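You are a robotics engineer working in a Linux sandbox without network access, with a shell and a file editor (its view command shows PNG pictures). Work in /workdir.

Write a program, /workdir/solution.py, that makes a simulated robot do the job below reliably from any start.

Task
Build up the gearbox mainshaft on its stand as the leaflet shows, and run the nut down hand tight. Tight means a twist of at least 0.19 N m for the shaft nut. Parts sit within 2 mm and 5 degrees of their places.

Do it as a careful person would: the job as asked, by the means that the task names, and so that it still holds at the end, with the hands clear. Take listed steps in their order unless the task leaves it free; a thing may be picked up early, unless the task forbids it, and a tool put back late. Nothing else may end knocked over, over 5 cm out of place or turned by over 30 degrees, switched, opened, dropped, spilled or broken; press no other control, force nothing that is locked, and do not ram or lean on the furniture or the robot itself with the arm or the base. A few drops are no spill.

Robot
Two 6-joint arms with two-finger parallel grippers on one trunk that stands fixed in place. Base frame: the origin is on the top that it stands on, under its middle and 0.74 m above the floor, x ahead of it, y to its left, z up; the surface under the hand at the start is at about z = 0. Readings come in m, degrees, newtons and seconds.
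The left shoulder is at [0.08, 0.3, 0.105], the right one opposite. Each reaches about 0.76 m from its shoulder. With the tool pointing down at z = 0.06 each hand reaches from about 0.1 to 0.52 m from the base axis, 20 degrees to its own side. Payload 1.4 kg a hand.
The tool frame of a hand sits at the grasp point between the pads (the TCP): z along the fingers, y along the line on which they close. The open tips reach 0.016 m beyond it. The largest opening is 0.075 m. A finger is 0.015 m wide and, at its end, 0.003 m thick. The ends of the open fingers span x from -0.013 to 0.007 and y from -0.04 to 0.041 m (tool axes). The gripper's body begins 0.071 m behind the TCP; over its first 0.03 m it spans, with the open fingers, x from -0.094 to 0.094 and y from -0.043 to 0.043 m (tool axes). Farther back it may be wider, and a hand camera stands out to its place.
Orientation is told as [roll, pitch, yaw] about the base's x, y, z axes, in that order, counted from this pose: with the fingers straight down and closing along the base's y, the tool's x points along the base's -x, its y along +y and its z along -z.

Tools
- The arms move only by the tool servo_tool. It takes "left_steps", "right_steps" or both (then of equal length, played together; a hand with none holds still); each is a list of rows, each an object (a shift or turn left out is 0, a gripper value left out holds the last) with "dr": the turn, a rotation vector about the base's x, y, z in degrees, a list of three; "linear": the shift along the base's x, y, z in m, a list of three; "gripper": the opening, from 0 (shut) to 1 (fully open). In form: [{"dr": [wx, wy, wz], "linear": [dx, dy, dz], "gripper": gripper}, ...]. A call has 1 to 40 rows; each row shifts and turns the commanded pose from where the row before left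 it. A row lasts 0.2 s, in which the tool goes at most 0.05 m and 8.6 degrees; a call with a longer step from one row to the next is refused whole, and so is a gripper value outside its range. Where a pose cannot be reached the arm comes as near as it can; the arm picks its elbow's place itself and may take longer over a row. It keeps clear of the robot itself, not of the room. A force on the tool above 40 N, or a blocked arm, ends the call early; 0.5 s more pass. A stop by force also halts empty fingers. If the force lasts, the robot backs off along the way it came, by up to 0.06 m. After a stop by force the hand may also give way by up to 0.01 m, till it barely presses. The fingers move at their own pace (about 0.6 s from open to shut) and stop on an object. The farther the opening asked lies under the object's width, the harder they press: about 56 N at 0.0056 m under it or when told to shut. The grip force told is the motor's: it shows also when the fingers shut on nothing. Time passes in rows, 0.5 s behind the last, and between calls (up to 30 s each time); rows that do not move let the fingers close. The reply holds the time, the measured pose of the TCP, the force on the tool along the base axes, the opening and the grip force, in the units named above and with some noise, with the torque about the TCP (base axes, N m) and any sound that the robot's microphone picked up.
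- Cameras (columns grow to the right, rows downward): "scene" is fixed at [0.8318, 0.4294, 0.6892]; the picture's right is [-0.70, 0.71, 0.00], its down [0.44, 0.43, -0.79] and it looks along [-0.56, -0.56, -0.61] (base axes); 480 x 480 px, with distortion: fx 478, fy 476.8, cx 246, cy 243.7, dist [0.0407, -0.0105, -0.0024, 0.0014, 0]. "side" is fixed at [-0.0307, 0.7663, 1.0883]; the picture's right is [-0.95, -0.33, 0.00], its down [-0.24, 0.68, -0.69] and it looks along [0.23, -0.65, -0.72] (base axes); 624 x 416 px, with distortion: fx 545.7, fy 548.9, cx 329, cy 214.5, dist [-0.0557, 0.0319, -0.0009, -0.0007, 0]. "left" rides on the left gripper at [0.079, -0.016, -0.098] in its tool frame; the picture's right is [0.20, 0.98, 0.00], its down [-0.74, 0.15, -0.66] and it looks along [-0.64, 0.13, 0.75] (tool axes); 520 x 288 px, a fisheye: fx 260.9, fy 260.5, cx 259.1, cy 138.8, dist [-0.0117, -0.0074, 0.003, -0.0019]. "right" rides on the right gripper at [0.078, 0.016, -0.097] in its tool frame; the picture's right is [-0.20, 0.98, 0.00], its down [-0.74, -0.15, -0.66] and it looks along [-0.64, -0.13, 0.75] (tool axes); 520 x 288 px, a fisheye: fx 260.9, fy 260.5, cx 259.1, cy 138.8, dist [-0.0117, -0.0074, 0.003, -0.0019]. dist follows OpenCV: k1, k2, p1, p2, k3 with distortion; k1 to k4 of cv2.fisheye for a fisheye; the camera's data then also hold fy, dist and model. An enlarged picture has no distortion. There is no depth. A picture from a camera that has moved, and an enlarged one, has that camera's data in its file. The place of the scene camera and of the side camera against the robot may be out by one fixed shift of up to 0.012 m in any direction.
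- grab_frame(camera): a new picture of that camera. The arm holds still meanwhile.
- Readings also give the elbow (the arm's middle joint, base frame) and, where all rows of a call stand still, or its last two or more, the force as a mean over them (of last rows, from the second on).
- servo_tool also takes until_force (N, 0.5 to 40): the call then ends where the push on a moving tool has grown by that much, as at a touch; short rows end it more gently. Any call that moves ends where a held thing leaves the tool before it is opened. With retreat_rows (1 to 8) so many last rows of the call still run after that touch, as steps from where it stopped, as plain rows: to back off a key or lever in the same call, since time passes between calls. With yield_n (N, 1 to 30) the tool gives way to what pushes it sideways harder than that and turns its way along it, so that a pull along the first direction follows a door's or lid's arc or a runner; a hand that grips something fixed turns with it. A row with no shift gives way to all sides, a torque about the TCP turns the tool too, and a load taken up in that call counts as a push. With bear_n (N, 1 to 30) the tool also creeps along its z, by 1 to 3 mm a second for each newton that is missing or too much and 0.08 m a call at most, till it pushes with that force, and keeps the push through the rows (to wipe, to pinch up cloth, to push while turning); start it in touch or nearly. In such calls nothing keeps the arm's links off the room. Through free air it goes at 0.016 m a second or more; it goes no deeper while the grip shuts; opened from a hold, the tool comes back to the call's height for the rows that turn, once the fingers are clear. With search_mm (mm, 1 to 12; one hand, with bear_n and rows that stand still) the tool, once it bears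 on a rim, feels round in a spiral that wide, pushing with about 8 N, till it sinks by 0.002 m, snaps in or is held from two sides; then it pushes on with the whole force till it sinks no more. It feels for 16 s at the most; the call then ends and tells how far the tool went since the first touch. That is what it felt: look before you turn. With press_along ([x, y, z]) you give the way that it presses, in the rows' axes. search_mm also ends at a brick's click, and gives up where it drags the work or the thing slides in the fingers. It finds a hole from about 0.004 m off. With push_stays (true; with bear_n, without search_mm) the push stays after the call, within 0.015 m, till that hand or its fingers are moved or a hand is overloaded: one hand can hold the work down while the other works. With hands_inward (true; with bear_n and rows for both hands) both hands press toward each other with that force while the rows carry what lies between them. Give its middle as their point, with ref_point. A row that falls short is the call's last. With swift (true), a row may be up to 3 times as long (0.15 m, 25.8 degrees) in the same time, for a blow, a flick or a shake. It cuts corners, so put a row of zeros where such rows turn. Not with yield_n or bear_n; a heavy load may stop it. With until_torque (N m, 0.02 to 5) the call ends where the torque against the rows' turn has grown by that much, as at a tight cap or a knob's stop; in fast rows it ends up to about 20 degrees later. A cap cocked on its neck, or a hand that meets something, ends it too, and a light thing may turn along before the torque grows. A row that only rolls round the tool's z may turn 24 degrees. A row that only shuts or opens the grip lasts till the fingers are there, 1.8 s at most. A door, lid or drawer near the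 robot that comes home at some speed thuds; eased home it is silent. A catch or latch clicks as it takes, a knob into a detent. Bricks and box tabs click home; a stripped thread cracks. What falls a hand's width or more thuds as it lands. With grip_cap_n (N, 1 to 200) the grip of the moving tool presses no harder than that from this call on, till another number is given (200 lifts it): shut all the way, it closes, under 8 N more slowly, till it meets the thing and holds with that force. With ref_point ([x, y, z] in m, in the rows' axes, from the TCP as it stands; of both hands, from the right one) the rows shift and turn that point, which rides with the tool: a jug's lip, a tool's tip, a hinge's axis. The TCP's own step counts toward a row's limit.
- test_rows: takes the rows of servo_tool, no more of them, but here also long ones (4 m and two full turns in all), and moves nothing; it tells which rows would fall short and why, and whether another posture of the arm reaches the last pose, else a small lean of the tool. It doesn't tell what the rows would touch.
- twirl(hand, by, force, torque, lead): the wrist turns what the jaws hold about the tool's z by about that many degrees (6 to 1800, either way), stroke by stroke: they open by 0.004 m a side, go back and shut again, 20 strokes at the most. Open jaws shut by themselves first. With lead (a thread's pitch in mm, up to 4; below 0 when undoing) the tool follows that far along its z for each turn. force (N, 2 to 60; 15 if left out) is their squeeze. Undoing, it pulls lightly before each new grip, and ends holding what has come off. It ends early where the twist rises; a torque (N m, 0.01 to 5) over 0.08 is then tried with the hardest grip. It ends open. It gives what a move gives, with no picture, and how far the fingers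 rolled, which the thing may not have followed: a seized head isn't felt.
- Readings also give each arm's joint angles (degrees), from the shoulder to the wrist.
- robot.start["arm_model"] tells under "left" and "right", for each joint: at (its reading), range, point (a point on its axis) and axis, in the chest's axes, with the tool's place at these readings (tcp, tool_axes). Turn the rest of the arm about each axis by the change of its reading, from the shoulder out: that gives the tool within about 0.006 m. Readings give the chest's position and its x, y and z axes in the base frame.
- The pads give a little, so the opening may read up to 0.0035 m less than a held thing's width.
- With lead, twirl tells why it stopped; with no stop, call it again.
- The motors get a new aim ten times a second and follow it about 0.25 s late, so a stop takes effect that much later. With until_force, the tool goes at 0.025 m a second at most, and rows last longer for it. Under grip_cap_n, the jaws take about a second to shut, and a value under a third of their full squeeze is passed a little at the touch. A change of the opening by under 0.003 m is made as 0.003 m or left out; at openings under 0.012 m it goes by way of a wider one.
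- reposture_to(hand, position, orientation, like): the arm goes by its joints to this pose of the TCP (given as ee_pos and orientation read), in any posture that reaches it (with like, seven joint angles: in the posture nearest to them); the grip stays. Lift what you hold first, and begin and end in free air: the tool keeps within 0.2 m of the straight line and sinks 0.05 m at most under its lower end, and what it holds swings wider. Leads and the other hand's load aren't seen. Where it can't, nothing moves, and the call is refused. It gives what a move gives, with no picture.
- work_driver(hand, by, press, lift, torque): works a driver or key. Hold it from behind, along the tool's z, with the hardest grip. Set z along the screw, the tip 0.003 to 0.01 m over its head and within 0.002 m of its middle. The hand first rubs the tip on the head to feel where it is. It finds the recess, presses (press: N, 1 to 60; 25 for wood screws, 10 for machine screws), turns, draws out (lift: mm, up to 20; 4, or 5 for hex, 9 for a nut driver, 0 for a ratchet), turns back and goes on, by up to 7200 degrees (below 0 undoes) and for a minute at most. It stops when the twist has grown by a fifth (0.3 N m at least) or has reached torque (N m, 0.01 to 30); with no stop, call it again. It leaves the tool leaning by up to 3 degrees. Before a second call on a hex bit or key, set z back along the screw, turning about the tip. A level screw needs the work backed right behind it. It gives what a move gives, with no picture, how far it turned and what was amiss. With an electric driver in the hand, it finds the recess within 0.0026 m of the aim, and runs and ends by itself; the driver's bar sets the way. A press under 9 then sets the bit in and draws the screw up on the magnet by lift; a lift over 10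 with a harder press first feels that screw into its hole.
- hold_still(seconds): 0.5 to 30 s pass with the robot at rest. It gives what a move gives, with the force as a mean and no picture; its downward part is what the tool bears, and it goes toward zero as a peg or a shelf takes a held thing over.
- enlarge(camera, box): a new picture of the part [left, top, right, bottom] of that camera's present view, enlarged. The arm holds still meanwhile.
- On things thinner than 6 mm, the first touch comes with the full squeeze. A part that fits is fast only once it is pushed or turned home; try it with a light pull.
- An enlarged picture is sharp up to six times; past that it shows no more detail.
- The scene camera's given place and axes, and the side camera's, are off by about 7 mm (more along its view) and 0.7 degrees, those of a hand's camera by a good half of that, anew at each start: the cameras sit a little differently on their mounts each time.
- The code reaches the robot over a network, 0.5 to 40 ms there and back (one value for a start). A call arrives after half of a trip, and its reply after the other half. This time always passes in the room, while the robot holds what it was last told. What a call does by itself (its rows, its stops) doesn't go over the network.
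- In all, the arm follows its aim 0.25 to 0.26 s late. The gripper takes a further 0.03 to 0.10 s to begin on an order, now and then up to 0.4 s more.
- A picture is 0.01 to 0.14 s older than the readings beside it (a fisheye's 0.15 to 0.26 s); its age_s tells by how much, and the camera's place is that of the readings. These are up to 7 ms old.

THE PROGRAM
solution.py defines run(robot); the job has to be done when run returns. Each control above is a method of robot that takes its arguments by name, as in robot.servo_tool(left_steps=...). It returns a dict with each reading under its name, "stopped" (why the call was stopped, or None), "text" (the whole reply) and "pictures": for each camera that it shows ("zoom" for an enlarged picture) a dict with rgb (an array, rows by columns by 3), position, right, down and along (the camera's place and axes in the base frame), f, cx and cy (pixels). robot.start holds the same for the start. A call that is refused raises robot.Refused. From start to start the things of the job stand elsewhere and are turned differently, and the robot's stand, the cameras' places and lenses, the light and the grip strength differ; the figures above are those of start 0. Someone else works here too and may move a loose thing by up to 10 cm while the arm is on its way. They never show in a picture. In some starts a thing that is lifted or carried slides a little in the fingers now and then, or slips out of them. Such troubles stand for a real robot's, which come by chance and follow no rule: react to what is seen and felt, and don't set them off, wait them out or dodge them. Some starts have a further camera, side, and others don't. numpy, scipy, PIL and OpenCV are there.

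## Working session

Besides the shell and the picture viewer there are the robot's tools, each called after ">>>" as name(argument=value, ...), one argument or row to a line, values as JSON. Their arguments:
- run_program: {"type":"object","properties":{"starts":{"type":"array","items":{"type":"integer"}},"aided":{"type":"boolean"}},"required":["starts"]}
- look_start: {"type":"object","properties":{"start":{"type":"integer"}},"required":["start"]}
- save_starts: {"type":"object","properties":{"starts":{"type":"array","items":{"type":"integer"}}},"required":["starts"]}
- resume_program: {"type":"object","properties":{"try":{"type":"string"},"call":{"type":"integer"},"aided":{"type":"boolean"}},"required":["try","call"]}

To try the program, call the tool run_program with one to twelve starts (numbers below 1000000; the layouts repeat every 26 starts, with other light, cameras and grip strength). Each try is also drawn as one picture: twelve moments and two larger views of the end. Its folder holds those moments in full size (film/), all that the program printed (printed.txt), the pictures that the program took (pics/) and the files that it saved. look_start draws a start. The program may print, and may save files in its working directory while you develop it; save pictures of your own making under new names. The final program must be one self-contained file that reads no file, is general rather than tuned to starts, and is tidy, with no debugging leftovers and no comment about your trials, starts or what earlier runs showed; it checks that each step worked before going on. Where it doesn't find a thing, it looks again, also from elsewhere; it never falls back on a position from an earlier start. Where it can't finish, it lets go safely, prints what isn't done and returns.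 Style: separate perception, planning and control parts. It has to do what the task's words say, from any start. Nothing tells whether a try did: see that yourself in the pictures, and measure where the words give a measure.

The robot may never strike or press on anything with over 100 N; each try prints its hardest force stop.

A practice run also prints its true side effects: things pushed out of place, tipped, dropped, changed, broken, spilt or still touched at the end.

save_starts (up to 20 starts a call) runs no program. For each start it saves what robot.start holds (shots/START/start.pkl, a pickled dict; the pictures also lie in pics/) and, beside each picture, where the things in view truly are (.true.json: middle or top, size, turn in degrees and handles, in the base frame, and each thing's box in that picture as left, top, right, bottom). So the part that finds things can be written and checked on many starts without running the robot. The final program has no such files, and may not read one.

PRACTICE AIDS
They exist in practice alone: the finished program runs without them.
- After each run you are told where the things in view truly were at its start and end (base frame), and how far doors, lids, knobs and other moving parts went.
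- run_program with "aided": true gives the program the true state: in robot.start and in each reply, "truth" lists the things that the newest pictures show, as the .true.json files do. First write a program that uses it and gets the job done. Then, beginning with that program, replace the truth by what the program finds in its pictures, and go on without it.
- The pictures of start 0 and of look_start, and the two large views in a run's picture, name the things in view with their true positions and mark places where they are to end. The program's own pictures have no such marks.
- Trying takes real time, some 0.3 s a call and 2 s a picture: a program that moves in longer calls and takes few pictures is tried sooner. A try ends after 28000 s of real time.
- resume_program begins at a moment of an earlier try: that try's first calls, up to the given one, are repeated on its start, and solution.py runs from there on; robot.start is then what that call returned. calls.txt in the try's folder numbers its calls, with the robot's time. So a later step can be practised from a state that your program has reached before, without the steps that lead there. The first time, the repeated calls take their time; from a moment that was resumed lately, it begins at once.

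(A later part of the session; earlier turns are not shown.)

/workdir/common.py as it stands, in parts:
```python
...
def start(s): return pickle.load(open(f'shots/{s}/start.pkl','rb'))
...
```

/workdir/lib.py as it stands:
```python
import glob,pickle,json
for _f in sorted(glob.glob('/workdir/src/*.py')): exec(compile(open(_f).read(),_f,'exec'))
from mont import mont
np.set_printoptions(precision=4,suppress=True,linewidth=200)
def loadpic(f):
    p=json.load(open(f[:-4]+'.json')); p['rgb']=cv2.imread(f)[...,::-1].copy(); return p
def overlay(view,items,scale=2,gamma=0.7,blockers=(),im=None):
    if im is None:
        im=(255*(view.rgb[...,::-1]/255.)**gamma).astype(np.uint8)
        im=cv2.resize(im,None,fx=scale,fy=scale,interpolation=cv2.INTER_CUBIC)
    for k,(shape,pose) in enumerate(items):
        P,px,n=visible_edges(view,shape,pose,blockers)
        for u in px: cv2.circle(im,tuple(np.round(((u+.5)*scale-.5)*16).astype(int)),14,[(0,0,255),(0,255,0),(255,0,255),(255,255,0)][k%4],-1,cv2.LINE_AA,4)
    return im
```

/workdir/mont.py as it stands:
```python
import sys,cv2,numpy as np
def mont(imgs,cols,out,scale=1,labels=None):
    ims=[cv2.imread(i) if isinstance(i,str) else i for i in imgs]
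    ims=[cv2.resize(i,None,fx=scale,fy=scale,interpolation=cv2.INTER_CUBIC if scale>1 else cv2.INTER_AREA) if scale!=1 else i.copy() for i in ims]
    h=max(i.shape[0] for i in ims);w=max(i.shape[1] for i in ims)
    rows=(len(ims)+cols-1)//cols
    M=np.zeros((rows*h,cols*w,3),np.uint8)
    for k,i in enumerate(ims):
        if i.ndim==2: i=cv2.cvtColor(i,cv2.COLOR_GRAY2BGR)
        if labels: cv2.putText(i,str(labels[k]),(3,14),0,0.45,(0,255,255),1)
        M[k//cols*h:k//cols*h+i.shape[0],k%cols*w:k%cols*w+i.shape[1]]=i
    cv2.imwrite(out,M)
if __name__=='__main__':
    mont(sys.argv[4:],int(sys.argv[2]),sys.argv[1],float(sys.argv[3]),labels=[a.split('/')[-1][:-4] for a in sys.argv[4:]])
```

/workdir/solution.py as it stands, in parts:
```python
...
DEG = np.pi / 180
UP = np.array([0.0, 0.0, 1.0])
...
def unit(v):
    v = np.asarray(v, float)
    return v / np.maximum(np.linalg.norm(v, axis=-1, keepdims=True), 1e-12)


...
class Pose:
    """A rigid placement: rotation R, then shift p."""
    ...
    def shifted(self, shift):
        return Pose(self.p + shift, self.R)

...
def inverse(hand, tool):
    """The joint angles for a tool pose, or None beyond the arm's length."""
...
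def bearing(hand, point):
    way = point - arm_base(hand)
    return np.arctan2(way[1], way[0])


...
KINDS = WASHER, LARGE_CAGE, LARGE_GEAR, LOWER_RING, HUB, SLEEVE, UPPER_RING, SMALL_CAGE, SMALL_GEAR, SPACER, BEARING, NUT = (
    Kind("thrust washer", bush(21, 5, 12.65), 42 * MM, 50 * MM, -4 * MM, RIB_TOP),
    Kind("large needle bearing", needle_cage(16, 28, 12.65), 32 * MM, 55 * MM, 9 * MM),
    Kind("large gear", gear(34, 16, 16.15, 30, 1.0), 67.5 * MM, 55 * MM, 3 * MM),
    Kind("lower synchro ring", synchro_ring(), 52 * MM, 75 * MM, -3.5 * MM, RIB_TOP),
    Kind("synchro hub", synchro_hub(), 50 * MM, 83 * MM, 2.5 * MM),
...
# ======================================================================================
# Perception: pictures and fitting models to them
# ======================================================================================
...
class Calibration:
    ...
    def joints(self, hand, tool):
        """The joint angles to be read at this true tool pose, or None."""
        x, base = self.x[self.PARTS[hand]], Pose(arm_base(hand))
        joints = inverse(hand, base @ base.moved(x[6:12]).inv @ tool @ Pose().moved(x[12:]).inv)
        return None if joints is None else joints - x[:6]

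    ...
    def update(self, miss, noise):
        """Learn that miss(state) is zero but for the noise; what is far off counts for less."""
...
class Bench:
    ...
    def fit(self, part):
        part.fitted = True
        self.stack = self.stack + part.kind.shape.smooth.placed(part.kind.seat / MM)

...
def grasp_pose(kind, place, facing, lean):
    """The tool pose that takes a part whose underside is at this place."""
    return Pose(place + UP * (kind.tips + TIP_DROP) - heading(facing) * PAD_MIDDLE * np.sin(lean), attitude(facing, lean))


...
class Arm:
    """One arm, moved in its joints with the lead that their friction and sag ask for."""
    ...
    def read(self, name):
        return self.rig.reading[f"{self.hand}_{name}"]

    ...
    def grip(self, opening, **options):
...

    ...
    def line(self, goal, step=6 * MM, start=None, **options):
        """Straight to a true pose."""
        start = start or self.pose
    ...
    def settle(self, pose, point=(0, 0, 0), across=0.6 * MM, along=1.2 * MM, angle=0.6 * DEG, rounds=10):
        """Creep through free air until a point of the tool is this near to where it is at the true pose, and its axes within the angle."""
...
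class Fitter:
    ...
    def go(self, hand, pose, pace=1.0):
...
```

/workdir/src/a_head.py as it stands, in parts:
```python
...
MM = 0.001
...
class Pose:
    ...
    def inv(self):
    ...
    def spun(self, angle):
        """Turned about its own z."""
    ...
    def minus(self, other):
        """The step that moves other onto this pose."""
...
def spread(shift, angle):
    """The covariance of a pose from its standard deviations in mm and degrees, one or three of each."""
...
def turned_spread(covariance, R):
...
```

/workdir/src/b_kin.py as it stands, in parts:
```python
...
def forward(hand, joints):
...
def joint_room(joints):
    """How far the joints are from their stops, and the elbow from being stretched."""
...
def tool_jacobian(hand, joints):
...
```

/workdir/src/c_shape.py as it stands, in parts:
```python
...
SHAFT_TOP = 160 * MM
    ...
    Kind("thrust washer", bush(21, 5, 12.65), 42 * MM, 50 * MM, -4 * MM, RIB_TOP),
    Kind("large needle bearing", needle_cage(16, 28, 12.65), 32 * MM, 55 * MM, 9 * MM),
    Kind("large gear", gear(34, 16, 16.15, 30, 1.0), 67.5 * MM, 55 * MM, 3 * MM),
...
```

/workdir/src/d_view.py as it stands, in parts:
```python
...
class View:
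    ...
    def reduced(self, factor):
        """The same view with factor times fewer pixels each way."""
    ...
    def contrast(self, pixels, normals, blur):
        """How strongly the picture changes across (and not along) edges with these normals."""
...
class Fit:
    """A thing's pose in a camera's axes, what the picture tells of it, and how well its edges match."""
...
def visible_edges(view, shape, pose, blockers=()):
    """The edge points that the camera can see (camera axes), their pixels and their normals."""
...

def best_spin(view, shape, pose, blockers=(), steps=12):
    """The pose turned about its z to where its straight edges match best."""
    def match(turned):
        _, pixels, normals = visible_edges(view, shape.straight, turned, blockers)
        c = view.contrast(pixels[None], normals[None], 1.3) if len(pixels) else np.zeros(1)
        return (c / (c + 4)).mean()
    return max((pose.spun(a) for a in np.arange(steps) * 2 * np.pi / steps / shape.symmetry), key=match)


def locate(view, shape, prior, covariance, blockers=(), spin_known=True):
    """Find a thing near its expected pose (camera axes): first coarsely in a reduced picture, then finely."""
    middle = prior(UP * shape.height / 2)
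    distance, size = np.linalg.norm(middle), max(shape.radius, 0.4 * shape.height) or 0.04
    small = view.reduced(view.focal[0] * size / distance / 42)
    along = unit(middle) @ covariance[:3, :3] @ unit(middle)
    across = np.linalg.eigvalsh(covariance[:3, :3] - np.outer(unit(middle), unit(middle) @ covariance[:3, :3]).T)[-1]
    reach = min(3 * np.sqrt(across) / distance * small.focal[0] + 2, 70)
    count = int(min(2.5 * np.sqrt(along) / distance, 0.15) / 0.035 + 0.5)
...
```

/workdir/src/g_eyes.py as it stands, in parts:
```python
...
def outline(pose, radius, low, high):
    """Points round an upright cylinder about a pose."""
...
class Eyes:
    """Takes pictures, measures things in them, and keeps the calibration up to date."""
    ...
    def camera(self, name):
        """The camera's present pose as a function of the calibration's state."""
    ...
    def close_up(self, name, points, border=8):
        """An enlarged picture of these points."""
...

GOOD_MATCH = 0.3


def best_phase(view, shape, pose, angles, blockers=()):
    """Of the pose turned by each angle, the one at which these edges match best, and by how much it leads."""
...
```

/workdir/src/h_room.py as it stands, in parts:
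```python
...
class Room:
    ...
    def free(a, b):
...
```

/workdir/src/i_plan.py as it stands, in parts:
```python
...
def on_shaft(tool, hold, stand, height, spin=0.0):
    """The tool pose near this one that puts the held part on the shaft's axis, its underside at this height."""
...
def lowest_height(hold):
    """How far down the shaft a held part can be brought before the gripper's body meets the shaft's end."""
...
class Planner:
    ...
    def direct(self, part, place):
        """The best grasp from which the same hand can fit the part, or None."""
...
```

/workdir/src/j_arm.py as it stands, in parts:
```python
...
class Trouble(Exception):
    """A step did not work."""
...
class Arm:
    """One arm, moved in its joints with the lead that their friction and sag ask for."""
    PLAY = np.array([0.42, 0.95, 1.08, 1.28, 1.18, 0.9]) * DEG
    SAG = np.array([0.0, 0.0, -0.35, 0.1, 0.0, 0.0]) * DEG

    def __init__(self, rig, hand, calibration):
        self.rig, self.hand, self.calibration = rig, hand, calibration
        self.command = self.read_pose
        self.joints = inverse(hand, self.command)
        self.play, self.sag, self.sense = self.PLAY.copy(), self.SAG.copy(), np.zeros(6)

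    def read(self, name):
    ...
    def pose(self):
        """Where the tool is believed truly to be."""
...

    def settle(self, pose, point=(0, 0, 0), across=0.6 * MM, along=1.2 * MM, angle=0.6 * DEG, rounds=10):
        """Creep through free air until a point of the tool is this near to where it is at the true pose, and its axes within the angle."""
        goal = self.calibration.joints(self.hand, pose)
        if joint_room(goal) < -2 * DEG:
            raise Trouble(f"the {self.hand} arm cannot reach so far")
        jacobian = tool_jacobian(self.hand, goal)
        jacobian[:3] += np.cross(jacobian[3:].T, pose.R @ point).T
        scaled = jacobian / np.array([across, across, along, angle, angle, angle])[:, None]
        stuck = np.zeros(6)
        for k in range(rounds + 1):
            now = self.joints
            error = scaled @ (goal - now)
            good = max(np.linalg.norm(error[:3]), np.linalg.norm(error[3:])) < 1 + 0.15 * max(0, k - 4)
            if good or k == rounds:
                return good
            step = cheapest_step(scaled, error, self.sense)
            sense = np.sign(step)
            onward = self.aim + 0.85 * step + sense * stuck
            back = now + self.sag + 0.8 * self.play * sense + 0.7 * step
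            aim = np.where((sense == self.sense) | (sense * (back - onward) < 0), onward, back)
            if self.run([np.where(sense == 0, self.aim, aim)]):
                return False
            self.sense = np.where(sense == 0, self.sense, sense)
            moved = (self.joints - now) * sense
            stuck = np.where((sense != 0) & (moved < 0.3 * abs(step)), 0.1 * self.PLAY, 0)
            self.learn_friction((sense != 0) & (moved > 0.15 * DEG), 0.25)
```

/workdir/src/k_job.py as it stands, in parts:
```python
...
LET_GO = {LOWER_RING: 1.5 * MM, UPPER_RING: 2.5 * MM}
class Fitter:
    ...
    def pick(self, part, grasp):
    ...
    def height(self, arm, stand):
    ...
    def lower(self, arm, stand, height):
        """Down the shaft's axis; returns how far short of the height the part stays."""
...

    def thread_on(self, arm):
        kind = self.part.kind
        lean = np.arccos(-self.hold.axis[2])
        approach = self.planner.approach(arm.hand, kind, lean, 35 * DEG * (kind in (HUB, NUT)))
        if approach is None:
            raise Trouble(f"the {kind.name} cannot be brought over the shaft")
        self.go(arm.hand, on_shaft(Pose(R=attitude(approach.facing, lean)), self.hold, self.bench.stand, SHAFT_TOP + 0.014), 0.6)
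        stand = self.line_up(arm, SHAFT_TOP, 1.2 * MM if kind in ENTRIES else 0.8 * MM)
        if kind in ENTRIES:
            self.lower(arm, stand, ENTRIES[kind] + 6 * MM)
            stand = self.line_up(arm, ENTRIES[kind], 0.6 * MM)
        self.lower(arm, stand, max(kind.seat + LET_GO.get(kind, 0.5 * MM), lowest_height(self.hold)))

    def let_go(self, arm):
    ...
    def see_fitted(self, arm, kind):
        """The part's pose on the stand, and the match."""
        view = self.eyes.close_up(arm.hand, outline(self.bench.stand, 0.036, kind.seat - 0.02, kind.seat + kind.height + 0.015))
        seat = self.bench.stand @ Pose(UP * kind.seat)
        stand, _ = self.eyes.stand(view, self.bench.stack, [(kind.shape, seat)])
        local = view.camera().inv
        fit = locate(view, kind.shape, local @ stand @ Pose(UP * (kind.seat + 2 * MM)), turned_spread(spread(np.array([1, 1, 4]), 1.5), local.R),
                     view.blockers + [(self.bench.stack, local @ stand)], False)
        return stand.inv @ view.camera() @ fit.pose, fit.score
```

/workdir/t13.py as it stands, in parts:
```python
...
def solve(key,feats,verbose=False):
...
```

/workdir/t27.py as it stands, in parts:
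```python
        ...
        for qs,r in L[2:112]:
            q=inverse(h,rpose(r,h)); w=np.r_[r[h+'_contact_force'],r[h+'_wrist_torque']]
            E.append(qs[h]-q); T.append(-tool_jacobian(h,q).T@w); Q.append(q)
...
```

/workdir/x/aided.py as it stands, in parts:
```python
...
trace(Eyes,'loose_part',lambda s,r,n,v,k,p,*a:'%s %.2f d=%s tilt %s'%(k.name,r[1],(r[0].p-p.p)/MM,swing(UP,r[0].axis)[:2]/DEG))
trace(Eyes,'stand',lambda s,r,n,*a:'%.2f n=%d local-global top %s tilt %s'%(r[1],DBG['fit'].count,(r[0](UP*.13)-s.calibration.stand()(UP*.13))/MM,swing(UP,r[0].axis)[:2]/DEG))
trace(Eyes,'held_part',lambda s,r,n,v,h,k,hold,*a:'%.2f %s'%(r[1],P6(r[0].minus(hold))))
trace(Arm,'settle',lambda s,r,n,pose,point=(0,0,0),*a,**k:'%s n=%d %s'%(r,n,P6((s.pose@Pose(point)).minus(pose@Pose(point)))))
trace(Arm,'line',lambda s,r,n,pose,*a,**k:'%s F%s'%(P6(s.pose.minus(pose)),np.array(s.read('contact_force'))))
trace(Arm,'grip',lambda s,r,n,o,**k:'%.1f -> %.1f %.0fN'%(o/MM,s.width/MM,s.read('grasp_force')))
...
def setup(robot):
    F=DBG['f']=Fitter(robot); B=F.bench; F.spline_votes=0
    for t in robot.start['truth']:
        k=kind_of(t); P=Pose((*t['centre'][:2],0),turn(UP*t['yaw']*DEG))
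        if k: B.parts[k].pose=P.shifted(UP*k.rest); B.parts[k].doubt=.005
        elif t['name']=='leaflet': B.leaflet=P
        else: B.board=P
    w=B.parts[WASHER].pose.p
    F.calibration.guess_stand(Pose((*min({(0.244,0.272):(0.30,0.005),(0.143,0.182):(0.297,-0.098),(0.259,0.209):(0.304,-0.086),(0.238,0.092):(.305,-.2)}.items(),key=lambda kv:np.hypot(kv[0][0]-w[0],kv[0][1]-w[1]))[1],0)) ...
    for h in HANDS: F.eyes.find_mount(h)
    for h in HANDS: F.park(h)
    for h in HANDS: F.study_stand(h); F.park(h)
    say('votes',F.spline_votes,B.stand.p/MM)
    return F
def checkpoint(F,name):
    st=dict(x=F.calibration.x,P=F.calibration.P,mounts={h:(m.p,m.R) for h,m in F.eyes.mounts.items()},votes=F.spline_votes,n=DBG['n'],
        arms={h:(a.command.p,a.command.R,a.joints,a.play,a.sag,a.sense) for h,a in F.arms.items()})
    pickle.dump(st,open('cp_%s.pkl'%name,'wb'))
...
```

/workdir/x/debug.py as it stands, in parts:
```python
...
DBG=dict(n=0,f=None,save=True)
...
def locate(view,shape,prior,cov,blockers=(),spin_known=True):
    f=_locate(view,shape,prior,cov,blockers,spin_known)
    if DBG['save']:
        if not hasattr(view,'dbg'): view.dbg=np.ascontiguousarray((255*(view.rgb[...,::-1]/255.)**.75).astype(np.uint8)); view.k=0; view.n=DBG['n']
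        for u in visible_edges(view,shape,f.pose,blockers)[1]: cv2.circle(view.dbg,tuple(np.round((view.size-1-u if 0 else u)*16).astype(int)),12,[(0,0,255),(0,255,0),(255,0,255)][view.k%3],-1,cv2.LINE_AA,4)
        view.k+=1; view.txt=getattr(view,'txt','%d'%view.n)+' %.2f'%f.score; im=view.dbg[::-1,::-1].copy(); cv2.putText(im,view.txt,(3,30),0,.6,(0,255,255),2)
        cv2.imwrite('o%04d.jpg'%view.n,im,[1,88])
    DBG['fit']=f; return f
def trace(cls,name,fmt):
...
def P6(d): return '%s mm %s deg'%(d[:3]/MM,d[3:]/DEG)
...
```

```bash
cd /workdir && cat >> x/debug.py <<'E'
LOG=[]; CPS={}
_servo=Arm.servo
def servo(self,rows,**o):
    r=_servo(self,rows,**o); self._last=len(LOG)
    LOG.append(dict(n=DBG['n'],hand=self.hand,q=inverse(self.hand,self.read_pose),w=np.r_[self.read('contact_force'),self.read('wrist_torque')],width=self.width,rows=len(rows),stop=r,
      part=DBG['f'].part.kind.name if DBG['f'].part else None,sag=self.sag.copy(),play=self.play.copy(),aim=self.aim,by=sys._getframe(2).f_code.co_name))
    return r
Arm.servo=servo
_run=Arm.run
def run_(self,*a,**k):
    r=_run(self,*a,**k); LOG[-1]['aim']=self.aim; LOG[-1]['by']=sys._getframe(1).f_code.co_name; return r
Arm.run=run_
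import sys
def _enc(o):
    if isinstance(o,Pose): return ('Pose',o.p,o.R)
    if isinstance(o,Kind): return ('Kind',KINDS.index(o))
    if isinstance(o,Part): return ('Part',KINDS.index(o.kind))
    if isinstance(o,dict): return {k:_enc(v) for k,v in o.items()}
    return o
def _dec(o,F):
    if isinstance(o,tuple) and len(o) and isinstance(o[0],str): return Pose(*o[1:]) if o[0]=='Pose' else KINDS[o[1]] if o[0]=='Kind' else F.bench.parts[KINDS[o[1]]]
    if isinstance(o,dict): return {k:_dec(v,F) for k,v in o.items()}
    return o
_SKIP=('rig','calibration','arms','eyes','bench','planner','parts','stack','lenses')
def _objs(F): return [F,F.calibration,F.eyes,F.bench,*F.arms.values(),*F.bench.parts.values()]
def checkpoint(tag):
    F=DBG['f']
    CPS[DBG['n']]=pickle.dumps(dict(tag=tag,n=DBG['n'],objs=[_enc({k:v for k,v in vars(o).items() if k not in _SKIP}) for o in _objs(F)],pics=DBG['pics']))
def begin(robot):
    DBG['pics']={k:{**{a:b for a,b in p.items() if a!='rgb'},'shape':p['rgb'].shape} for k,p in robot.start['pictures'].items()}
    F=DBG['f']=Fitter(robot); return F
def restore(robot):
    import base64,zlib
    st=pickle.loads(zlib.decompress(base64.b64decode(CP)))
    robot.start['pictures']={k:{**p,'rgb':np.zeros(p['shape'],np.uint8)} for k,p in st['pics'].items()}
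    F=begin(robot); DBG['n']=st['n']
    for o,d in zip(_objs(F),st['objs']): vars(o).update(_dec(d,F))
    for p in F.bench.parts.values():
        if p.fitted: F.bench.fit(p)
    return F
def mark(*names):
    for name in names:
        def w(self,*a,_g=getattr(Fitter,name),_n=name,**k): checkpoint(_n); return _g(self,*a,**k)
        setattr(Fitter,name,w)
def dump(): pickle.dump(LOG,open('log.pkl','wb')); pickle.dump(CPS,open('cp.pkl','wb'))
E
cat > build.py <<'E'
"""build.py [extra.py ...] [RUN:CALL]: src/*.py (+ experiments, + a checkpoint) -> solution.py"""
import glob,sys,pickle,base64,zlib
files=sorted(glob.glob('/workdir/src/*.py'))+[a for a in sys.argv[1:] if ':' not in a]
text='\n\n\n'.join(open(f).read().strip('\n') for f in files)+'\n'
cp=[a for a in sys.argv[1:] if ':' in a]
if cp:
    run,n=cp[0].split(':'); C=pickle.load(open(f'/workdir/runs/{run}/cp.pkl','rb'))
    if not n or int(n) not in C: print({k:pickle.loads(v)['tag'] for k,v in C.items()}); sys.exit()
    text+='CP=%r\n'%base64.b64encode(zlib.compress(C[int(n)])).decode()
elif len(sys.argv)>1: text+='CP=None\n'
open('/workdir/solution.py','w').write(text)
compile(text,'solution.py','exec'); print(len(text.splitlines()),'lines')
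E
python3 - <<'E'
p='/workdir/x/aided.py'; s=open(p).read()
s=s.replace("F=DBG['f']=Fitter(robot); B=F.bench; F.spline_votes=0","F=begin(robot); B=F.bench")
s=s[:s.index('def checkpoint(')]
open(p,'w').write(s)
E
cat > x/stiff.py <<'E'
def run(robot):
    try:
        F=setup(robot); checkpoint('setup'); arm=F.arms['left']; st=F.bench.stand
        tool=grasp_pose(SPACER,st(UP*.115),bearing('left',st.p),30*DEG)
        F.go('left',tool.shifted(-tool.axis*.03-unit(tool.axis*(1,1,0))*.04)); arm.line(tool,free=True); arm.settle(tool); arm.grip(0)
        q=arm.joints.copy(); rng=np.random.default_rng(0); DBG['n0']=len(LOG)
        for k in range(90):
            e=rng.uniform(-1,1,6)*np.array([2,3,3,5,5,5])*DEG
            arm.run([q+e],rest=2); LOG[-1]['by']='exp'
        arm.run([q]); arm.grip(.075)
    finally: dump()
E
python3 build.py x/debug.py x/aided.py x/stiff.py
```

```text
1587 lines
```

>>> run_program(
  starts=[1],
  aided=true,
)

```text
start 1: the program ran to its end; ended at 167 s after 133 calls; force stops 0; side effects: none; picture: runs/012_start1/film.png
truly, at the start (base frame, m): thrust washer middle [0.244, 0.272, 0.019], turned -114.0 degrees; large needle bearing middle [0.097, -0.115, 0.014], turned -39.0 degrees; large gear middle [0.13, -0.001, 0.014], turned 38.0 degrees; synchro ring middle [0.209, 0.195, 0.02], turned -114.0 degrees; synchro hub middle [0.354, -0.161, 0.008], turned 88.0 degrees; selector sleeve middle [0.382, 0.086, 0.012], turned 53.0 degrees; synchro ring middle [0.174, 0.118, 0.02], turned -114.0 degrees; small needle bearing middle [0.274, -0.137, 0.013], turned -97.0 degrees; small gear middle [0.277, -0.275, 0.013], turned -65.0 degrees; spacer middle [0.466, -0.265, 0.006], turned -123.0 degrees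; ball bearing middle [0.164, -0.206, 0.007], turned 2.0 degrees; shaft nut middle [0.34, 0.256, 0.008], turned -38.0 degrees; parts board middle [0.209, 0.195, 0.008], turned -114.0 degrees; leaflet middle [0.552, 0.095, 0.133], turned -88.0 degrees
truly, at the end (base frame, m): thrust washer middle [0.244, 0.272, 0.019], turned -114.0 degrees; large needle bearing middle [0.097, -0.115, 0.014], turned -39.0 degrees; large gear middle [0.13, -0.001, 0.014], turned 38.0 degrees; synchro ring middle [0.209, 0.195, 0.02], turned -114.0 degrees; synchro hub middle [0.354, -0.161, 0.008], turned 88.0 degrees; selector sleeve middle [0.382, 0.086, 0.012], turned 53.0 degrees; synchro ring middle [0.174, 0.118, 0.02], turned -114.0 degrees; small needle bearing middle [0.274, -0.137, 0.013], turned -97.0 degrees; small gear middle [0.277, -0.275, 0.013], turned -65.0 degrees; spacer middle [0.466, -0.265, 0.006], turned -123.0 degrees; ball bearing middle [0.164, -0.206, 0.007], turned 2.0 degrees; shaft nut middle [0.34, 0.256, 0.008], turned -38.0 degrees; parts board middle [0.209, 0.195, 0.008], turned -114.0 degrees; leaflet middle [0.552, 0.095, 0.133], turned -88.0 degrees
    0s #1 find_mount left 0.89
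    0s #2 find_mount right 0.89
   10s #9 stand 0.71 n=751 local-global top [ 0.  -0.   0.1] tilt [0. 0.]
   12s #12 stand 0.67 n=756 local-global top [-0.   0.7  0.3] tilt [-0. -0.]
   15s #15 stand 0.61 n=697 local-global top [-0.3  0.5 -0.1] tilt [-0.1 -0.1]
   25s #20 stand 0.71 n=686 local-global top [ 0.  -0.   0.2] tilt [-0.  0.]
   27s #23 stand 0.65 n=687 local-global top [-0.8 -0.6  0.4] tilt [0.1 0. ]
   31s #26 stand 0.66 n=758 local-global top [ 0.8 -0.7 -0.1] tilt [0. 0.]
   36s #28 votes 1.0588487738307868 [302.1  -0.4   0. ]
   43s #32 line [-0.   0.4  1.3] mm [-0.1  0.1 -0.2] deg F[-2.   3.  -2.1]
   49s #40 settle True n=8 [ 0.6 -0.4  0.5] mm [0.4 0.3 0.3] deg
   50s #41 grip 0.0 -> 19.8 54N
  167s #133 grip 75.0 -> 74.9 0N
```

```bash
cd /workdir && cat > t28.py <<'E'
from lib import *
L=[l for l in pickle.load(open('runs/012_start1/log.pkl','rb')) if l['by']=='exp']
E=np.array([l['aim']-l['q'] for l in L]); Q=np.array([l['q'] for l in L]); W=np.array([l['w'] for l in L])
T=np.array([-tool_jacobian('left',l['q']).T@l['w'] for l in L]); dQ=np.vstack([np.zeros(6),np.diff(Q,axis=0)])
print('q',Q.mean(0)/DEG,'std',Q.std(0)/DEG,'W std',W.std(0))
for j in range(6):
    A=np.c_[E[:,j],np.ones(len(E))]; c=np.linalg.lstsq(A,T[:,j],rcond=None)[0]
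    A2=np.c_[A,np.tanh(dQ[:,j]/(.1*DEG))]; c2=np.linalg.lstsq(A2,T[:,j],rcond=None)[0]
    print(j,c,(T[:,j]-A@c).std(),T[:,j].std(),c2,(T[:,j]-A2@c2).std())
P=np.array([forward('left',q).minus(forward('left',Q[0])) for q in Q]); print(P.std(0)[:3]/MM,P.std(0)[3:]/DEG)
im=np.full((400,1500,3),255,np.uint8)
for j in range(6):
    for e,t in zip(E[:,j],T[:,j]): cv2.circle(im,(int(125+250*j+e/abs(E[:,j]).max()*115),int(200-t/abs(T[:,j]).max()*190)),2,(0,0,0),-1)
cv2.imwrite('v/a.png',im)
E
python3 t28.py
```

```text
q [50.4459  6.7999 96.7517 47.3708 89.0215 -0.2783] std [0.2487 0.4359 0.626  0.6696 0.3667 0.4631] W std [3.8153 4.1284 6.3953 0.4708 0.5375 0.4195]
0 [69.737  -0.0419] 0.3586711860230005 1.1743062037121332 [69.4919 -0.041   0.0074] 0.35863309896279755
1 [58.6578 -0.1185] 1.5554814431687007 2.1499631286946164 [78.5141 -0.335  -1.171 ] 1.333631702778104
2 [73.1836  0.1519] 0.5784274032938079 2.174836119646355 [70.6984  0.1495  0.1174] 0.5749768877064843
3 [6.104  0.0523] 0.8437362286093022 0.8942948356261751 [13.6906 -0.0334 -0.8109] 0.5942761510083018
4 [7.5057 0.0088] 0.13859267058595057 0.3449264678411933 [ 8.1057  0.0068 -0.0419] 0.1356871370639064
5 [ 8.4204 -0.0241] 0.05919420076578203 0.4203114802972595 [ 8.698  -0.0224 -0.0218] 0.05747754875270487
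[1.1549 0.9575 0.6122] [0.446  0.3607 0.4771]
```

View /workdir/v/a.png

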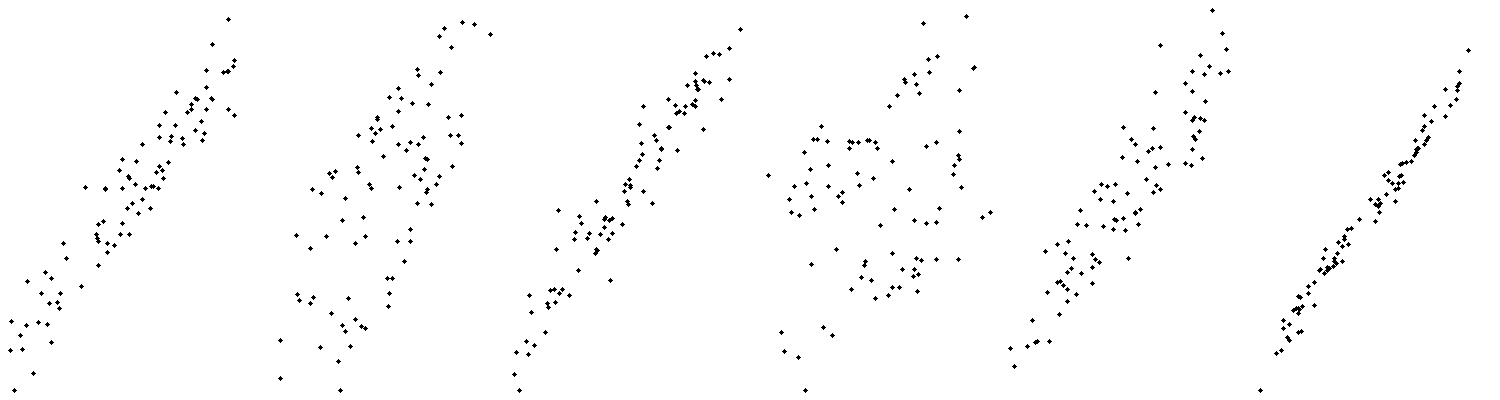

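```bash
cd /workdir && python3 - <<'E'
p='src/j_arm.py'; s=open(p).read()
s=s.replace("""    SAG = np.array(""","""    STIFFNESS = np.array([80, 80, 80, 10, 10, 10.0])
    SAG = np.array(""")
s=s.replace("""    def settle(self""","""    def lead(self, joints, point, force, torque=(0, 0, 0)):
        \"\"\"How far the joints' aims must lie beyond them for this force at a point of the tool, and this torque.\"\"\"
        lever = forward(self.hand, joints).R @ point
        return tool_jacobian(self.hand, joints).T @ np.r_[force, torque + np.cross(lever, force)] / self.STIFFNESS

    def bear(self, pose, point, force, torque=(0, 0, 0), way=None, pace=0.5):
        \"\"\"Push from a true pose at which the tool is held up; way is the step that the tool would make if it were free.\"\"\"
        joints = self.calibration.joints(self.hand, pose)
        if joint_room(joints) < -2 * DEG:
            raise Trouble(f"the {self.hand} arm cannot reach so far")
        step = np.zeros(6) if way is None else np.linalg.solve(tool_jacobian(self.hand, joints), way)
        drive = np.tanh(step / (0.25 * np.abs(step).max() + 1e-9))
        return self.run([joints + self.sag + step + self.play * drive + self.lead(joints, point, force, torque)], pace, rest=2, check=True)

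    def settle(self""")
open(p,'w').write(s)

p='src/c_shape.py'; s=open(p).read()
s=s.replace("32 * MM, 55 * MM, 9 * MM)","32 * MM, 55 * MM, 16 * MM)")
open(p,'w').write(s)

p='src/g_eyes.py'; s=open(p).read()
s=s.replace('''

GOOD_MATCH = 0.3
''','''
    def part_on_shaft(self, view, kind, stand, stack):
        """A part's pose in the stand's axes, at whatever height it sits, and the match."""
        stand = view.camera().inv @ stand
        blockers, small = view.blockers + [(stack, stand)], view.reduced(view.size.max() / 420)
        poses = [stand @ Pose(UP * z) for z in np.arange(kind.seat - 3 * MM, SHAFT_TOP + 3 * MM, 1.2 * MM)]
        scores = np.array([edge_sum(small, kind.shape.smooth, pose, blockers, 1.6) for pose in poses])
        peaks = [k for k in np.argsort(-scores) if scores[k] == scores[max(k - 1, 0):k + 2].max()][:4]
        doubt = turned_spread(spread(np.array([0.7, 0.7, 1.5]), 1.5), stand.R)
        fit = max((locate(view, kind.shape, poses[k], doubt, blockers, False) for k in peaks), key=lambda fit: fit.score * fit.count / (fit.count + 60))
        return stand.inv @ fit.pose, fit.score


GOOD_MATCH = 0.3
''')
open(p,'w').write(s)

p='src/d_view.py'; s=open(p).read()
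a=s.index('\n\n\n\ndef best_spin'); b=s.index('def locate(')
s=s[:a]+'''

def edge_sum(view, shape, pose, blockers=(), blur=1.3):
    """How much contrast there is along a model's edges, just where they are."""
    _, pixels, normals = visible_edges(view, shape, pose, blockers)
    c = view.contrast(pixels[None], normals[None], blur) if len(pixels) else np.zeros(1)
    return (c / (c + 4)).sum() / (len(pixels) + 20)


def best_spin(view, shape, pose, blockers=(), steps=12):
    """The pose turned about its z to where its straight edges match best."""
    turned = (pose.spun(a) for a in np.arange(steps) * 2 * np.pi / steps / shape.symmetry)
    return max(turned, key=lambda pose: edge_sum(view, shape.straight, pose, blockers))


'''+s[b:]
open(p,'w').write(s)

p='src/k_job.py'; s=open(p).read()
s=s.replace('''    def thread_on(''','''    def press(self, arm, stand, height, limit):
        """Push the held part down with a growing force; returns how far short of the height it stays."""
        start, force = on_shaft(arm.pose, self.hold, stand, 0), 4.0
        level = self.height(arm, stand)
        while force <= limit and level > height:
            stop = arm.bear(start.shifted(stand.axis * level), self.hold.p, -stand.axis * force, way=np.r_[-stand.axis * 3 * MM, 0, 0, 0])
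            before, level = level, self.height(arm, stand)
            force += 100 if stop else 4 if before - level < 1.5 * MM else 0
        arm.bear(start.shifted(stand.axis * level), self.hold.p, np.zeros(3))
        return self.height(arm, stand) - height

    def thread_on(''')
s=s.replace('''        self.lower(arm, stand, max(kind.seat + LET_GO.get(kind, 0.5 * MM), lowest_height(self.hold)))
''','''        self.seat(arm, stand)

    def seat(self, arm, stand):
        kind = self.part.kind
        goal = max(kind.seat + LET_GO.get(kind, 0.5 * MM), lowest_height(self.hold))
        self.lower(arm, stand, goal)
        if kind not in LET_GO:
            self.press(arm, stand, max(kind.seat - 1.5 * MM, lowest_height(self.hold)), 32)
''')
a=s.index('        view = self.eyes.close_up(arm.hand, outline(self.bench.stand, 0.036')
s=s[:a]+'''        view = self.eyes.close_up(arm.hand, outline(self.bench.stand, 0.036, kind.seat - 0.03, kind.seat + kind.height + 0.025))
        stand, _ = self.eyes.stand(view, self.bench.stack, [(kind.shape, self.bench.stand @ Pose(UP * kind.seat))])
        return self.eyes.part_on_shaft(view, kind, stand, self.bench.stack)
'''
open(p,'w').write(s)

p='x/debug.py'; s=open(p).read()
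s=s.replace("""    if DBG['save']:
        if not""","""    if DBG['save'] and sys._getframe(1).f_code.co_name!='<genexpr>':
        draw(view,shape,f,blockers)
    DBG['fit']=f; return f
def draw(view,shape,f,blockers):
        if not""").replace("""im,[1,88])
    DBG['fit']=f; return f""","im,[1,88])")
s+='''
_pos=Eyes.part_on_shaft
def pos(self,view,kind,stand,stack):
    r=_pos(self,view,kind,stand,stack); st=view.camera().inv@stand; draw(view,kind.shape,Fit(st@r[0],0,r[1],0),view.blockers+[(stack,st)]); return r
Eyes.part_on_shaft=pos
trace(Arm,'bear',lambda s,r,n,pose,point,force,*a,**k:'%.0fN %s F%s T%s'%(np.linalg.norm(force),P6((s.pose@Pose(point)).minus(pose@Pose(point))),np.array(s.read('contact_force')),np.array(s.read('wrist_torque'))))
trace(Fitter,'press',lambda s,r,n,arm,st,h,l:'to %.1f short %.1f'%(h/MM,r/MM))
_say=say
QUIET=open('trace.txt','w')
def say(*a):
    r=DBG['f'].rig; t='%5.0fs #%d'%(r.reading['t'],DBG['n']); print(t,*a,file=QUIET,flush=True)
    if a[0] in LOUD or str(a[0])[:3] in ('===','!!!'): print(t,*a)
LOUD={'STOP','SHORT','see_fitted'}
'''
open(p,'w').write(s)
E
cat > x/all.py <<'E'
mark('pick','thread_on','seat','let_go')
def run(robot):
    try:
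        F=restore(robot) if CP else setup(robot)
        for kind in KINDS[:11]:
            part=F.bench.parts[kind]
            if part.fitted: continue
            g=F.planner.direct(part,part.pose.p)
            say('=====',kind.name,g and (g.hand,round((g.facing-bearing(g.hand,part.pose.p))/DEG),round(g.lean/DEG),round(g.cost,1)))
            arm=F.arms[g.hand]; F.pick(part,g); F.thread_on(arm); F.let_go(arm); F.see_fitted(arm,kind); F.bench.fit(part)
        checkpoint('end')
    finally: dump()
E
python3 build.py x/debug.py x/aided.py x/all.py
```

```text
1645 lines
```

>>> run_program(
  starts=[1],
  aided=true,
)

```text
start 1: the program crashed; ended at 558 s after 614 calls; force stops 0; side effects: none; picture: runs/013_start1/film.png
truly, at the start (base frame, m): thrust washer middle [0.244, 0.272, 0.019], turned -114.0 degrees; large needle bearing middle [0.097, -0.115, 0.014], turned -39.0 degrees; large gear middle [0.13, -0.001, 0.014], turned 38.0 degrees; synchro ring middle [0.209, 0.195, 0.02], turned -114.0 degrees; synchro hub middle [0.354, -0.161, 0.008], turned 88.0 degrees; selector sleeve middle [0.382, 0.086, 0.012], turned 53.0 degrees; synchro ring middle [0.174, 0.118, 0.02], turned -114.0 degrees; small needle bearing middle [0.274, -0.137, 0.013], turned -97.0 degrees; small gear middle [0.277, -0.275, 0.013], turned -65.0 degrees; spacer middle [0.466, -0.265, 0.006], turned -123.0 degrees; ball bearing middle [0.164, -0.206, 0.007], turned 2.0 degrees; shaft nut middle [0.34, 0.256, 0.008], turned -38.0 degrees; parts board middle [0.209, 0.195, 0.008], turned -114.0 degrees; leaflet middle [0.552, 0.095, 0.133], turned -88.0 degrees
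truly, at the end (base frame, m): thrust washer middle [0.3, 0.0, 0.053], turned 140.0 degrees; large needle bearing middle [0.3, 0.0, 0.069], turned 4.0 degrees; large gear middle [0.3, 0.0, 0.069], turned 63.0 degrees; synchro ring middle [0.3, 0.0, 0.079], turned -61.0 degrees; synchro hub middle [0.3, 0.0, 0.091], turned 90.0 degrees; selector sleeve middle [0.3, 0.0, 0.09], turned 10.0 degrees; synchro ring middle [0.3, 0.0, 0.103], turned -57.0 degrees; small needle bearing middle [0.3, 0.0, 0.112], turned -85.0 degrees; small gear middle [0.3, 0.0, 0.112], turned -47.0 degrees; spacer middle [0.466, -0.265, 0.006], turned -123.0 degrees; ball bearing middle [0.164, -0.206, 0.007], turned 2.0 degrees; shaft nut middle [0.34, 0.256, 0.008], turned -38.0 degrees; parts board middle [0.209, 0.195, 0.008], turned -114.0 degrees; leaflet middle [0.552, 0.095, 0.133], turned -88.0 degrees
   35s #28 ===== thrust washer ('left', 60, 35, np.float64(0.7))
  100s #98 see_fitted thrust washer 0.68 [-0.3  0.1  0.3] mm [-0.2 -0.2 -0. ] deg yaw -0.0
  100s #98 ===== large needle bearing ('left', -10, 30, np.float64(0.7))
  173s #186 see_fitted large needle bearing 0.53 [-0.8  1.   0.9] mm [0.2 0.3 0. ] deg yaw -0.6
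  173s #186 ===== large gear ('left', 0, 30, np.float64(0.2))
  229s #248 see_fitted large gear 0.52 [0.1 0.1 0.4] mm [-0.1 -0.1  0. ] deg yaw 7.4
  229s #248 ===== lower synchro ring ('left', -70, 25, np.float64(0.8))
  280s #300 see_fitted lower synchro ring 0.56 [-0.3  0.2  0.3] mm [-0.3 -0.3  0. ] deg yaw 3.4
  280s #300 ===== synchro hub ('left', 10, 30, np.float64(1.8))
  334s #360 see_fitted synchro hub 0.36 [-0.8  0.7  0.7] mm [-0.1 -0.1 -0. ] deg yaw 10.0
  334s #360 ===== selector sleeve ('left', 30, 25, np.float64(0.6))
  399s #433 see_fitted selector sleeve 0.63 [-0.1  0.3  0.3] mm [-0.2 -0.3 -0. ] deg yaw 0.2
  399s #433 ===== upper synchro ring ('left', -50, 25, np.float64(0.5))
  442s #476 see_fitted upper synchro ring 0.62 [-0.3  0.7  0.3] mm [-0.1 -0.   0. ] deg yaw -1.5
  442s #476 ===== small needle bearing ('left', 0, 25, np.float64(1.2))
  498s #545 see_fitted small needle bearing 0.50 [-0.   0.1  0.2] mm [ 0.3  0.1 -0. ] deg yaw -0.0
  498s #545 ===== small gear ('left', 0, 40, np.float64(3.3))
  558s #614 see_fitted small gear 0.63 [ 0.3  0.2 -0.3] mm [-0.  -0.1 -0. ] deg yaw 4.6
  558s #614 ===== spacer None
Traceback (most recent call last):
  File "solution.py", line 1642, in run
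    arm=F.arms[g.hand]; F.pick(part,g); F.thread_on(arm); F.let_go(arm); F.see_fitted(arm,kind); F.bench.fit(part)
               ^^^^^^
AttributeError: 'NoneType' object has no attribute 'hand'
```

```bash
cd /workdir && grep -E "=====|bear |press|lower to|STOP" runs/013_start1/trace.txt | cut -c1-125 | awk '/=====/{print;n=0;next} {print}' | sed -n 1,110p
```

```text
   35s #28 ===== thrust washer ('left', 60, 35, np.float64(0.7))
   75s #68 lower to 105.0 short -1.0
   88s #84 lower to 66.1 short 2.2
   90s #86 bear 4N [-1.3  0.6 -0.9] mm [-0.5 -0.7 -0. ] deg F[-2.7  3.9  7.8] T[-0.3 -0.2 -0. ]
   91s #88 bear 8N [-1.4  0.9 -0.4] mm [-0.5 -0.6 -0. ] deg F[-3.6  2.9 11.3] T[-0.3 -0.3 -0.1]
   92s #90 bear 12N [-1.7  1.3 -0.9] mm [-0.3 -0.6 -0.1] deg F[-2.5  3.2 16.4] T[-0.2 -0.3  0. ]
   94s #92 bear 16N [-2.6  2.8 -3.8] mm [ 0.4 -0.1 -0.2] deg F[-3.7  3.2 19.9] T[-0.2 -0.3 -0. ]
   96s #94 bear 0N [-1.2  0.7  4.5] mm [-0.5 -0.6 -0.1] deg F[-3.5  2.4  1. ] T[-0.2 -0.2 -0. ]
   96s #94 press to 66.1 short 0.8
  100s #98 ===== large needle bearing ('left', -10, 30, np.float64(0.7))
  144s #148 lower to 105.0 short -1.9
  154s #160 lower to 55.5 short 20.9
  156s #162 bear 4N [-0.9  0.5 -0.7] mm [ 0.1  0.3 -0. ] deg F[-0.5 -0.4  8.7] T[ 0.1  0.1 -0. ]
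  157s #164 bear 8N [-1.2  0.9 -1.2] mm [ 0.1  0.3 -0. ] deg F[-0.5  0.3 11.7] T[0.  0.1 0. ]
  158s #166 bear 12N [-1.4  1.7 -2.8] mm [ 0.3  0.3 -0.1] deg F[-0.7 -0.5 14.1] T[0.1 0.  0.1]
  160s #168 bear 12N [-1.4  1.7 -0.4] mm [ 0.1  0.2 -0.1] deg F[-0.5 -0.1 16.9] T[0.1 0.  0. ]
  161s #170 bear 16N [-2.1  3.1 -3.1] mm [ 0.3  0.3 -0. ] deg F[ 0.3  0.6 15.8] T[-0.  -0.1 -0. ]
  162s #172 bear 16N [-1.8  2.9 -2.6] mm [ 0.4  0.3 -0. ] deg F[ 0.4  1.  16.8] T[ 0.  0. -0.]
  163s #174 bear 16N [-1.8  2.8 -3.8] mm [ 0.3  0.2 -0. ] deg F[ 0.1  0.3 17. ] T[-0.  -0.  -0.1]
  165s #176 bear 16N [-2.1  3.  -4.1] mm [ 0.3  0.1 -0.1] deg F[-1.   0.5 16.6] T[-0.  0.  0.]
  166s #178 bear 16N [-1.9  2.8 -4. ] mm [ 0.2  0.1 -0.1] deg F[ 0.4  0.1 16.3] T[ 0. -0.  0.]
  167s #180 bear 16N [-1.6  2.5 -1.1] mm [ 0.1  0.  -0.1] deg F[-1.7  0.7 20.3] T[0. 0. 0.]
  169s #182 bear 0N [-0.4  0.9  1.4] mm [-0.3 -0.1  0. ] deg F[-3.3  1.9 -3.5] T[-0.1 -0.1  0.1]
  169s #182 press to 53.5 short 0.5
  173s #186 ===== large gear ('left', 0, 30, np.float64(0.2))
  208s #222 lower to 89.0 short -6.9
  216s #232 lower to 64.0 short 2.7
  217s #234 bear 4N [-0.3  0.4 -0.5] mm [-0.7 -0.7 -0. ] deg F[-2.2  1.   5.9] T[-0.1 -0.2 -0. ]
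  219s #236 bear 8N [-0.5  0.7 -0.5] mm [-0.6 -0.6 -0. ] deg F[-2.2  2.2  9.5] T[-0.1 -0.1 -0. ]
  220s #238 bear 12N [-0.6  0.9 -0.2] mm [-0.5 -0.6  0. ] deg F[-3.2  1.1 12.8] T[-0.  -0.2 -0. ]
  221s #240 bear 16N [-0.8  1.4 -0.9] mm [-0.3 -0.6 -0. ] deg F[-1.7  0.7 17.5] T[-0.1 -0.2 -0. ]
  223s #242 bear 20N [-1.7  2.5 -1.8] mm [ 0.1 -0.3 -0.1] deg F[-3.5  2.2 20.7] T[-0.1 -0.2 -0. ]
  225s #244 bear 0N [-0.7 -0.2  3.4] mm [-0.7 -0.6 -0.2] deg F[-1.9  1.5 -2.8] T[-0.  -0.1 -0. ]
  225s #244 press to 64.0 short 2.2
  229s #248 ===== lower synchro ring ('left', -70, 25, np.float64(0.8))
  274s #293 lower to 89.0 short -4.7
  276s #296 lower to 76.5 short 1.1
  280s #300 ===== synchro hub ('left', 10, 30, np.float64(1.8))
  318s #340 lower to 105.0 short -3.6
  325s #348 lower to 83.5 short 2.2
  326s #350 bear 4N [-0.5  0.2 -3. ] mm [0.3 0.3 0. ] deg F[0.4 0.  7.3] T[0.1 0.  0.1]
  327s #352 bear 4N [-0.5  0.2 -0.6] mm [0.3 0.3 0. ] deg F[ 0.  -0.2  8.5] T[0.1 0.1 0. ]
  328s #354 bear 8N [-0.6  0.7 -0.8] mm [0.3 0.3 0. ] deg F[-0.5  0.6 12.2] T[0. 0. 0.]
  330s #356 bear 0N [-0.3  0.2  1.1] mm [0.1 0.1 0. ] deg F[ 1.2 -0.2 -0.2] T[ 0.1  0.1 -0. ]
  330s #356 press to 81.5 short 0.9
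  334s #360 ===== selector sleeve ('left', 30, 25, np.float64(0.6))
  380s #408 lower to 105.0 short -5.5
  389s #419 lower to 78.0 short 1.1
  390s #421 bear 4N [ 0.3  0.5 -2.3] mm [-0.3 -0.1  0. ] deg F[-0.3 -1.4  6.1] T[ 0.2  0.1 -0. ]
  391s #423 bear 4N [ 0.   0.3 -0.1] mm [-0.3 -0.1  0. ] deg F[ 0.6 -0.2  8.1] T[ 0.2 -0.  -0. ]
  393s #425 bear 8N [-0.1  0.4 -0.2] mm [-0.3 -0.1  0. ] deg F[-0.2 -0.9  9.4] T[ 0.3 -0.  -0. ]
  394s #427 bear 12N [-0.4  1.  -0.7] mm [-0.2 -0.1  0. ] deg F[ 0.3 -1.1 13.3] T[ 0.3 -0.1 -0. ]
  396s #429 bear 0N [-0.1  0.6  0.6] mm [-0.3 -0.2  0. ] deg F[-1.3  1.5 -2.9] T[-0. -0. -0.]
  396s #429 press to 76.0 short 0.3
  399s #433 ===== upper synchro ring ('left', -50, 25, np.float64(0.5))
  432s #462 lower to 107.5 short -7.2
  438s #472 lower to 101.5 short 2.5
  442s #476 ===== small needle bearing ('left', 0, 25, np.float64(1.2))
  475s #511 lower to 99.5 short 43.3
  476s #513 bear 4N [-0.2  1.4 -0.4] mm [-0.1 -0.3 -0. ] deg F[ 1.  -0.7  6.6] T[0.1 0.1 0. ]
  478s #515 bear 8N [-0.6  2.  -3.4] mm [ 0.1 -0.1 -0. ] deg F[ 1.8 -1.2  8.8] T[ 0.1  0.  -0. ]
  479s #517 bear 8N [-0.6  1.8 -1.3] mm [-0.1 -0.4 -0.1] deg F[ 1.  -1.5  9.9] T[0.1 0.1 0. ]
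  480s #519 bear 12N [-0.8  2.  -2.1] mm [-0.  -0.3 -0.1] deg F[ 0.  -1.8 12.9] T[0.1 0.  0.1]
  482s #521 bear 12N [-0.8  2.  -0.5] mm [-0.1 -0.4 -0.1] deg F[ 0.1 -0.8 14.3] T[0.1 0.  0. ]
  483s #523 bear 16N [-0.8  2.3 -4. ] mm [ 0.  -0.3 -0.1] deg F[-0.7 -0.2 16.2] T[0. 0. 0.]
  484s #525 bear 16N [-0.8  2.3 -3.2] mm [ 0.1 -0.3 -0.1] deg F[ 0.3 -0.9 16.3] T[-0. -0.  0.]
  485s #527 bear 16N [-0.8  2.6 -5.3] mm [ 0.2 -0.2 -0.1] deg F[ 0.  -1.2 16.4] T[0.  0.  0.1]
  486s #529 bear 16N [-0.7  2.5 -2.6] mm [ 0.2 -0.2 -0.1] deg F[ 0.4 -1.3 16.5] T[ 0. -0. -0.]
  488s #531 bear 16N [-0.9  2.3 -4.5] mm [ 0.3 -0.1 -0.2] deg F[-0.1 -0.9 16. ] T[ 0. -0. -0.]
  489s #533 bear 16N [-0.9  2.5 -5.4] mm [ 0.4 -0.1 -0.2] deg F[-0.4 -1.1 16.5] T[ 0.1  0.  -0. ]
  490s #535 bear 16N [-0.7  2.4 -6.1] mm [ 0.4 -0.1 -0.2] deg F[-0.2 -1.  15.7] T[ 0. -0.  0.]
  491s #537 bear 16N [-0.7  2.4 -4.8] mm [ 0.4 -0.  -0.2] deg F[ 0.2  0.2 16.6] T[0. 0. 0.]
  492s #539 bear 16N [-0.6  2.3 -3.2] mm [ 0.3 -0.1 -0.2] deg F[-0.5 -0.7 18.2] T[0.  0.1 0.1]
  494s #541 bear 0N [0.1 0.9 2. ] mm [-0.2 -0.4 -0. ] deg F[-1.6  0.8 -1.5] T[ 0.  -0.   0.1]
  494s #541 press to 97.5 short 0.6
  498s #545 ===== small gear ('left', 0, 40, np.float64(3.3))
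  542s #594 lower to 131.0 short -2.8
  550s #604 lower to 99.5 short -0.7
  551s #606 bear 4N [ 0.6  0.7 -1.1] mm [ 0.1 -0.1  0. ] deg F[-0.6  1.1  9.1] T[0.1 0.1 0. ]
  553s #608 bear 8N [ 0.5  1.1 -1.5] mm [ 0.1 -0.1 -0. ] deg F[-1.   1.4 12.5] T[0.2 0.1 0. ]
  554s #610 bear 0N [0.7 0.1 1.4] mm [-0.2 -0.3 -0.1] deg F[-0.8  0.  -2.8] T[ 0. -0.  0.]
  554s #610 press to 97.5 short 0.1
  558s #614 ===== spacer None
```

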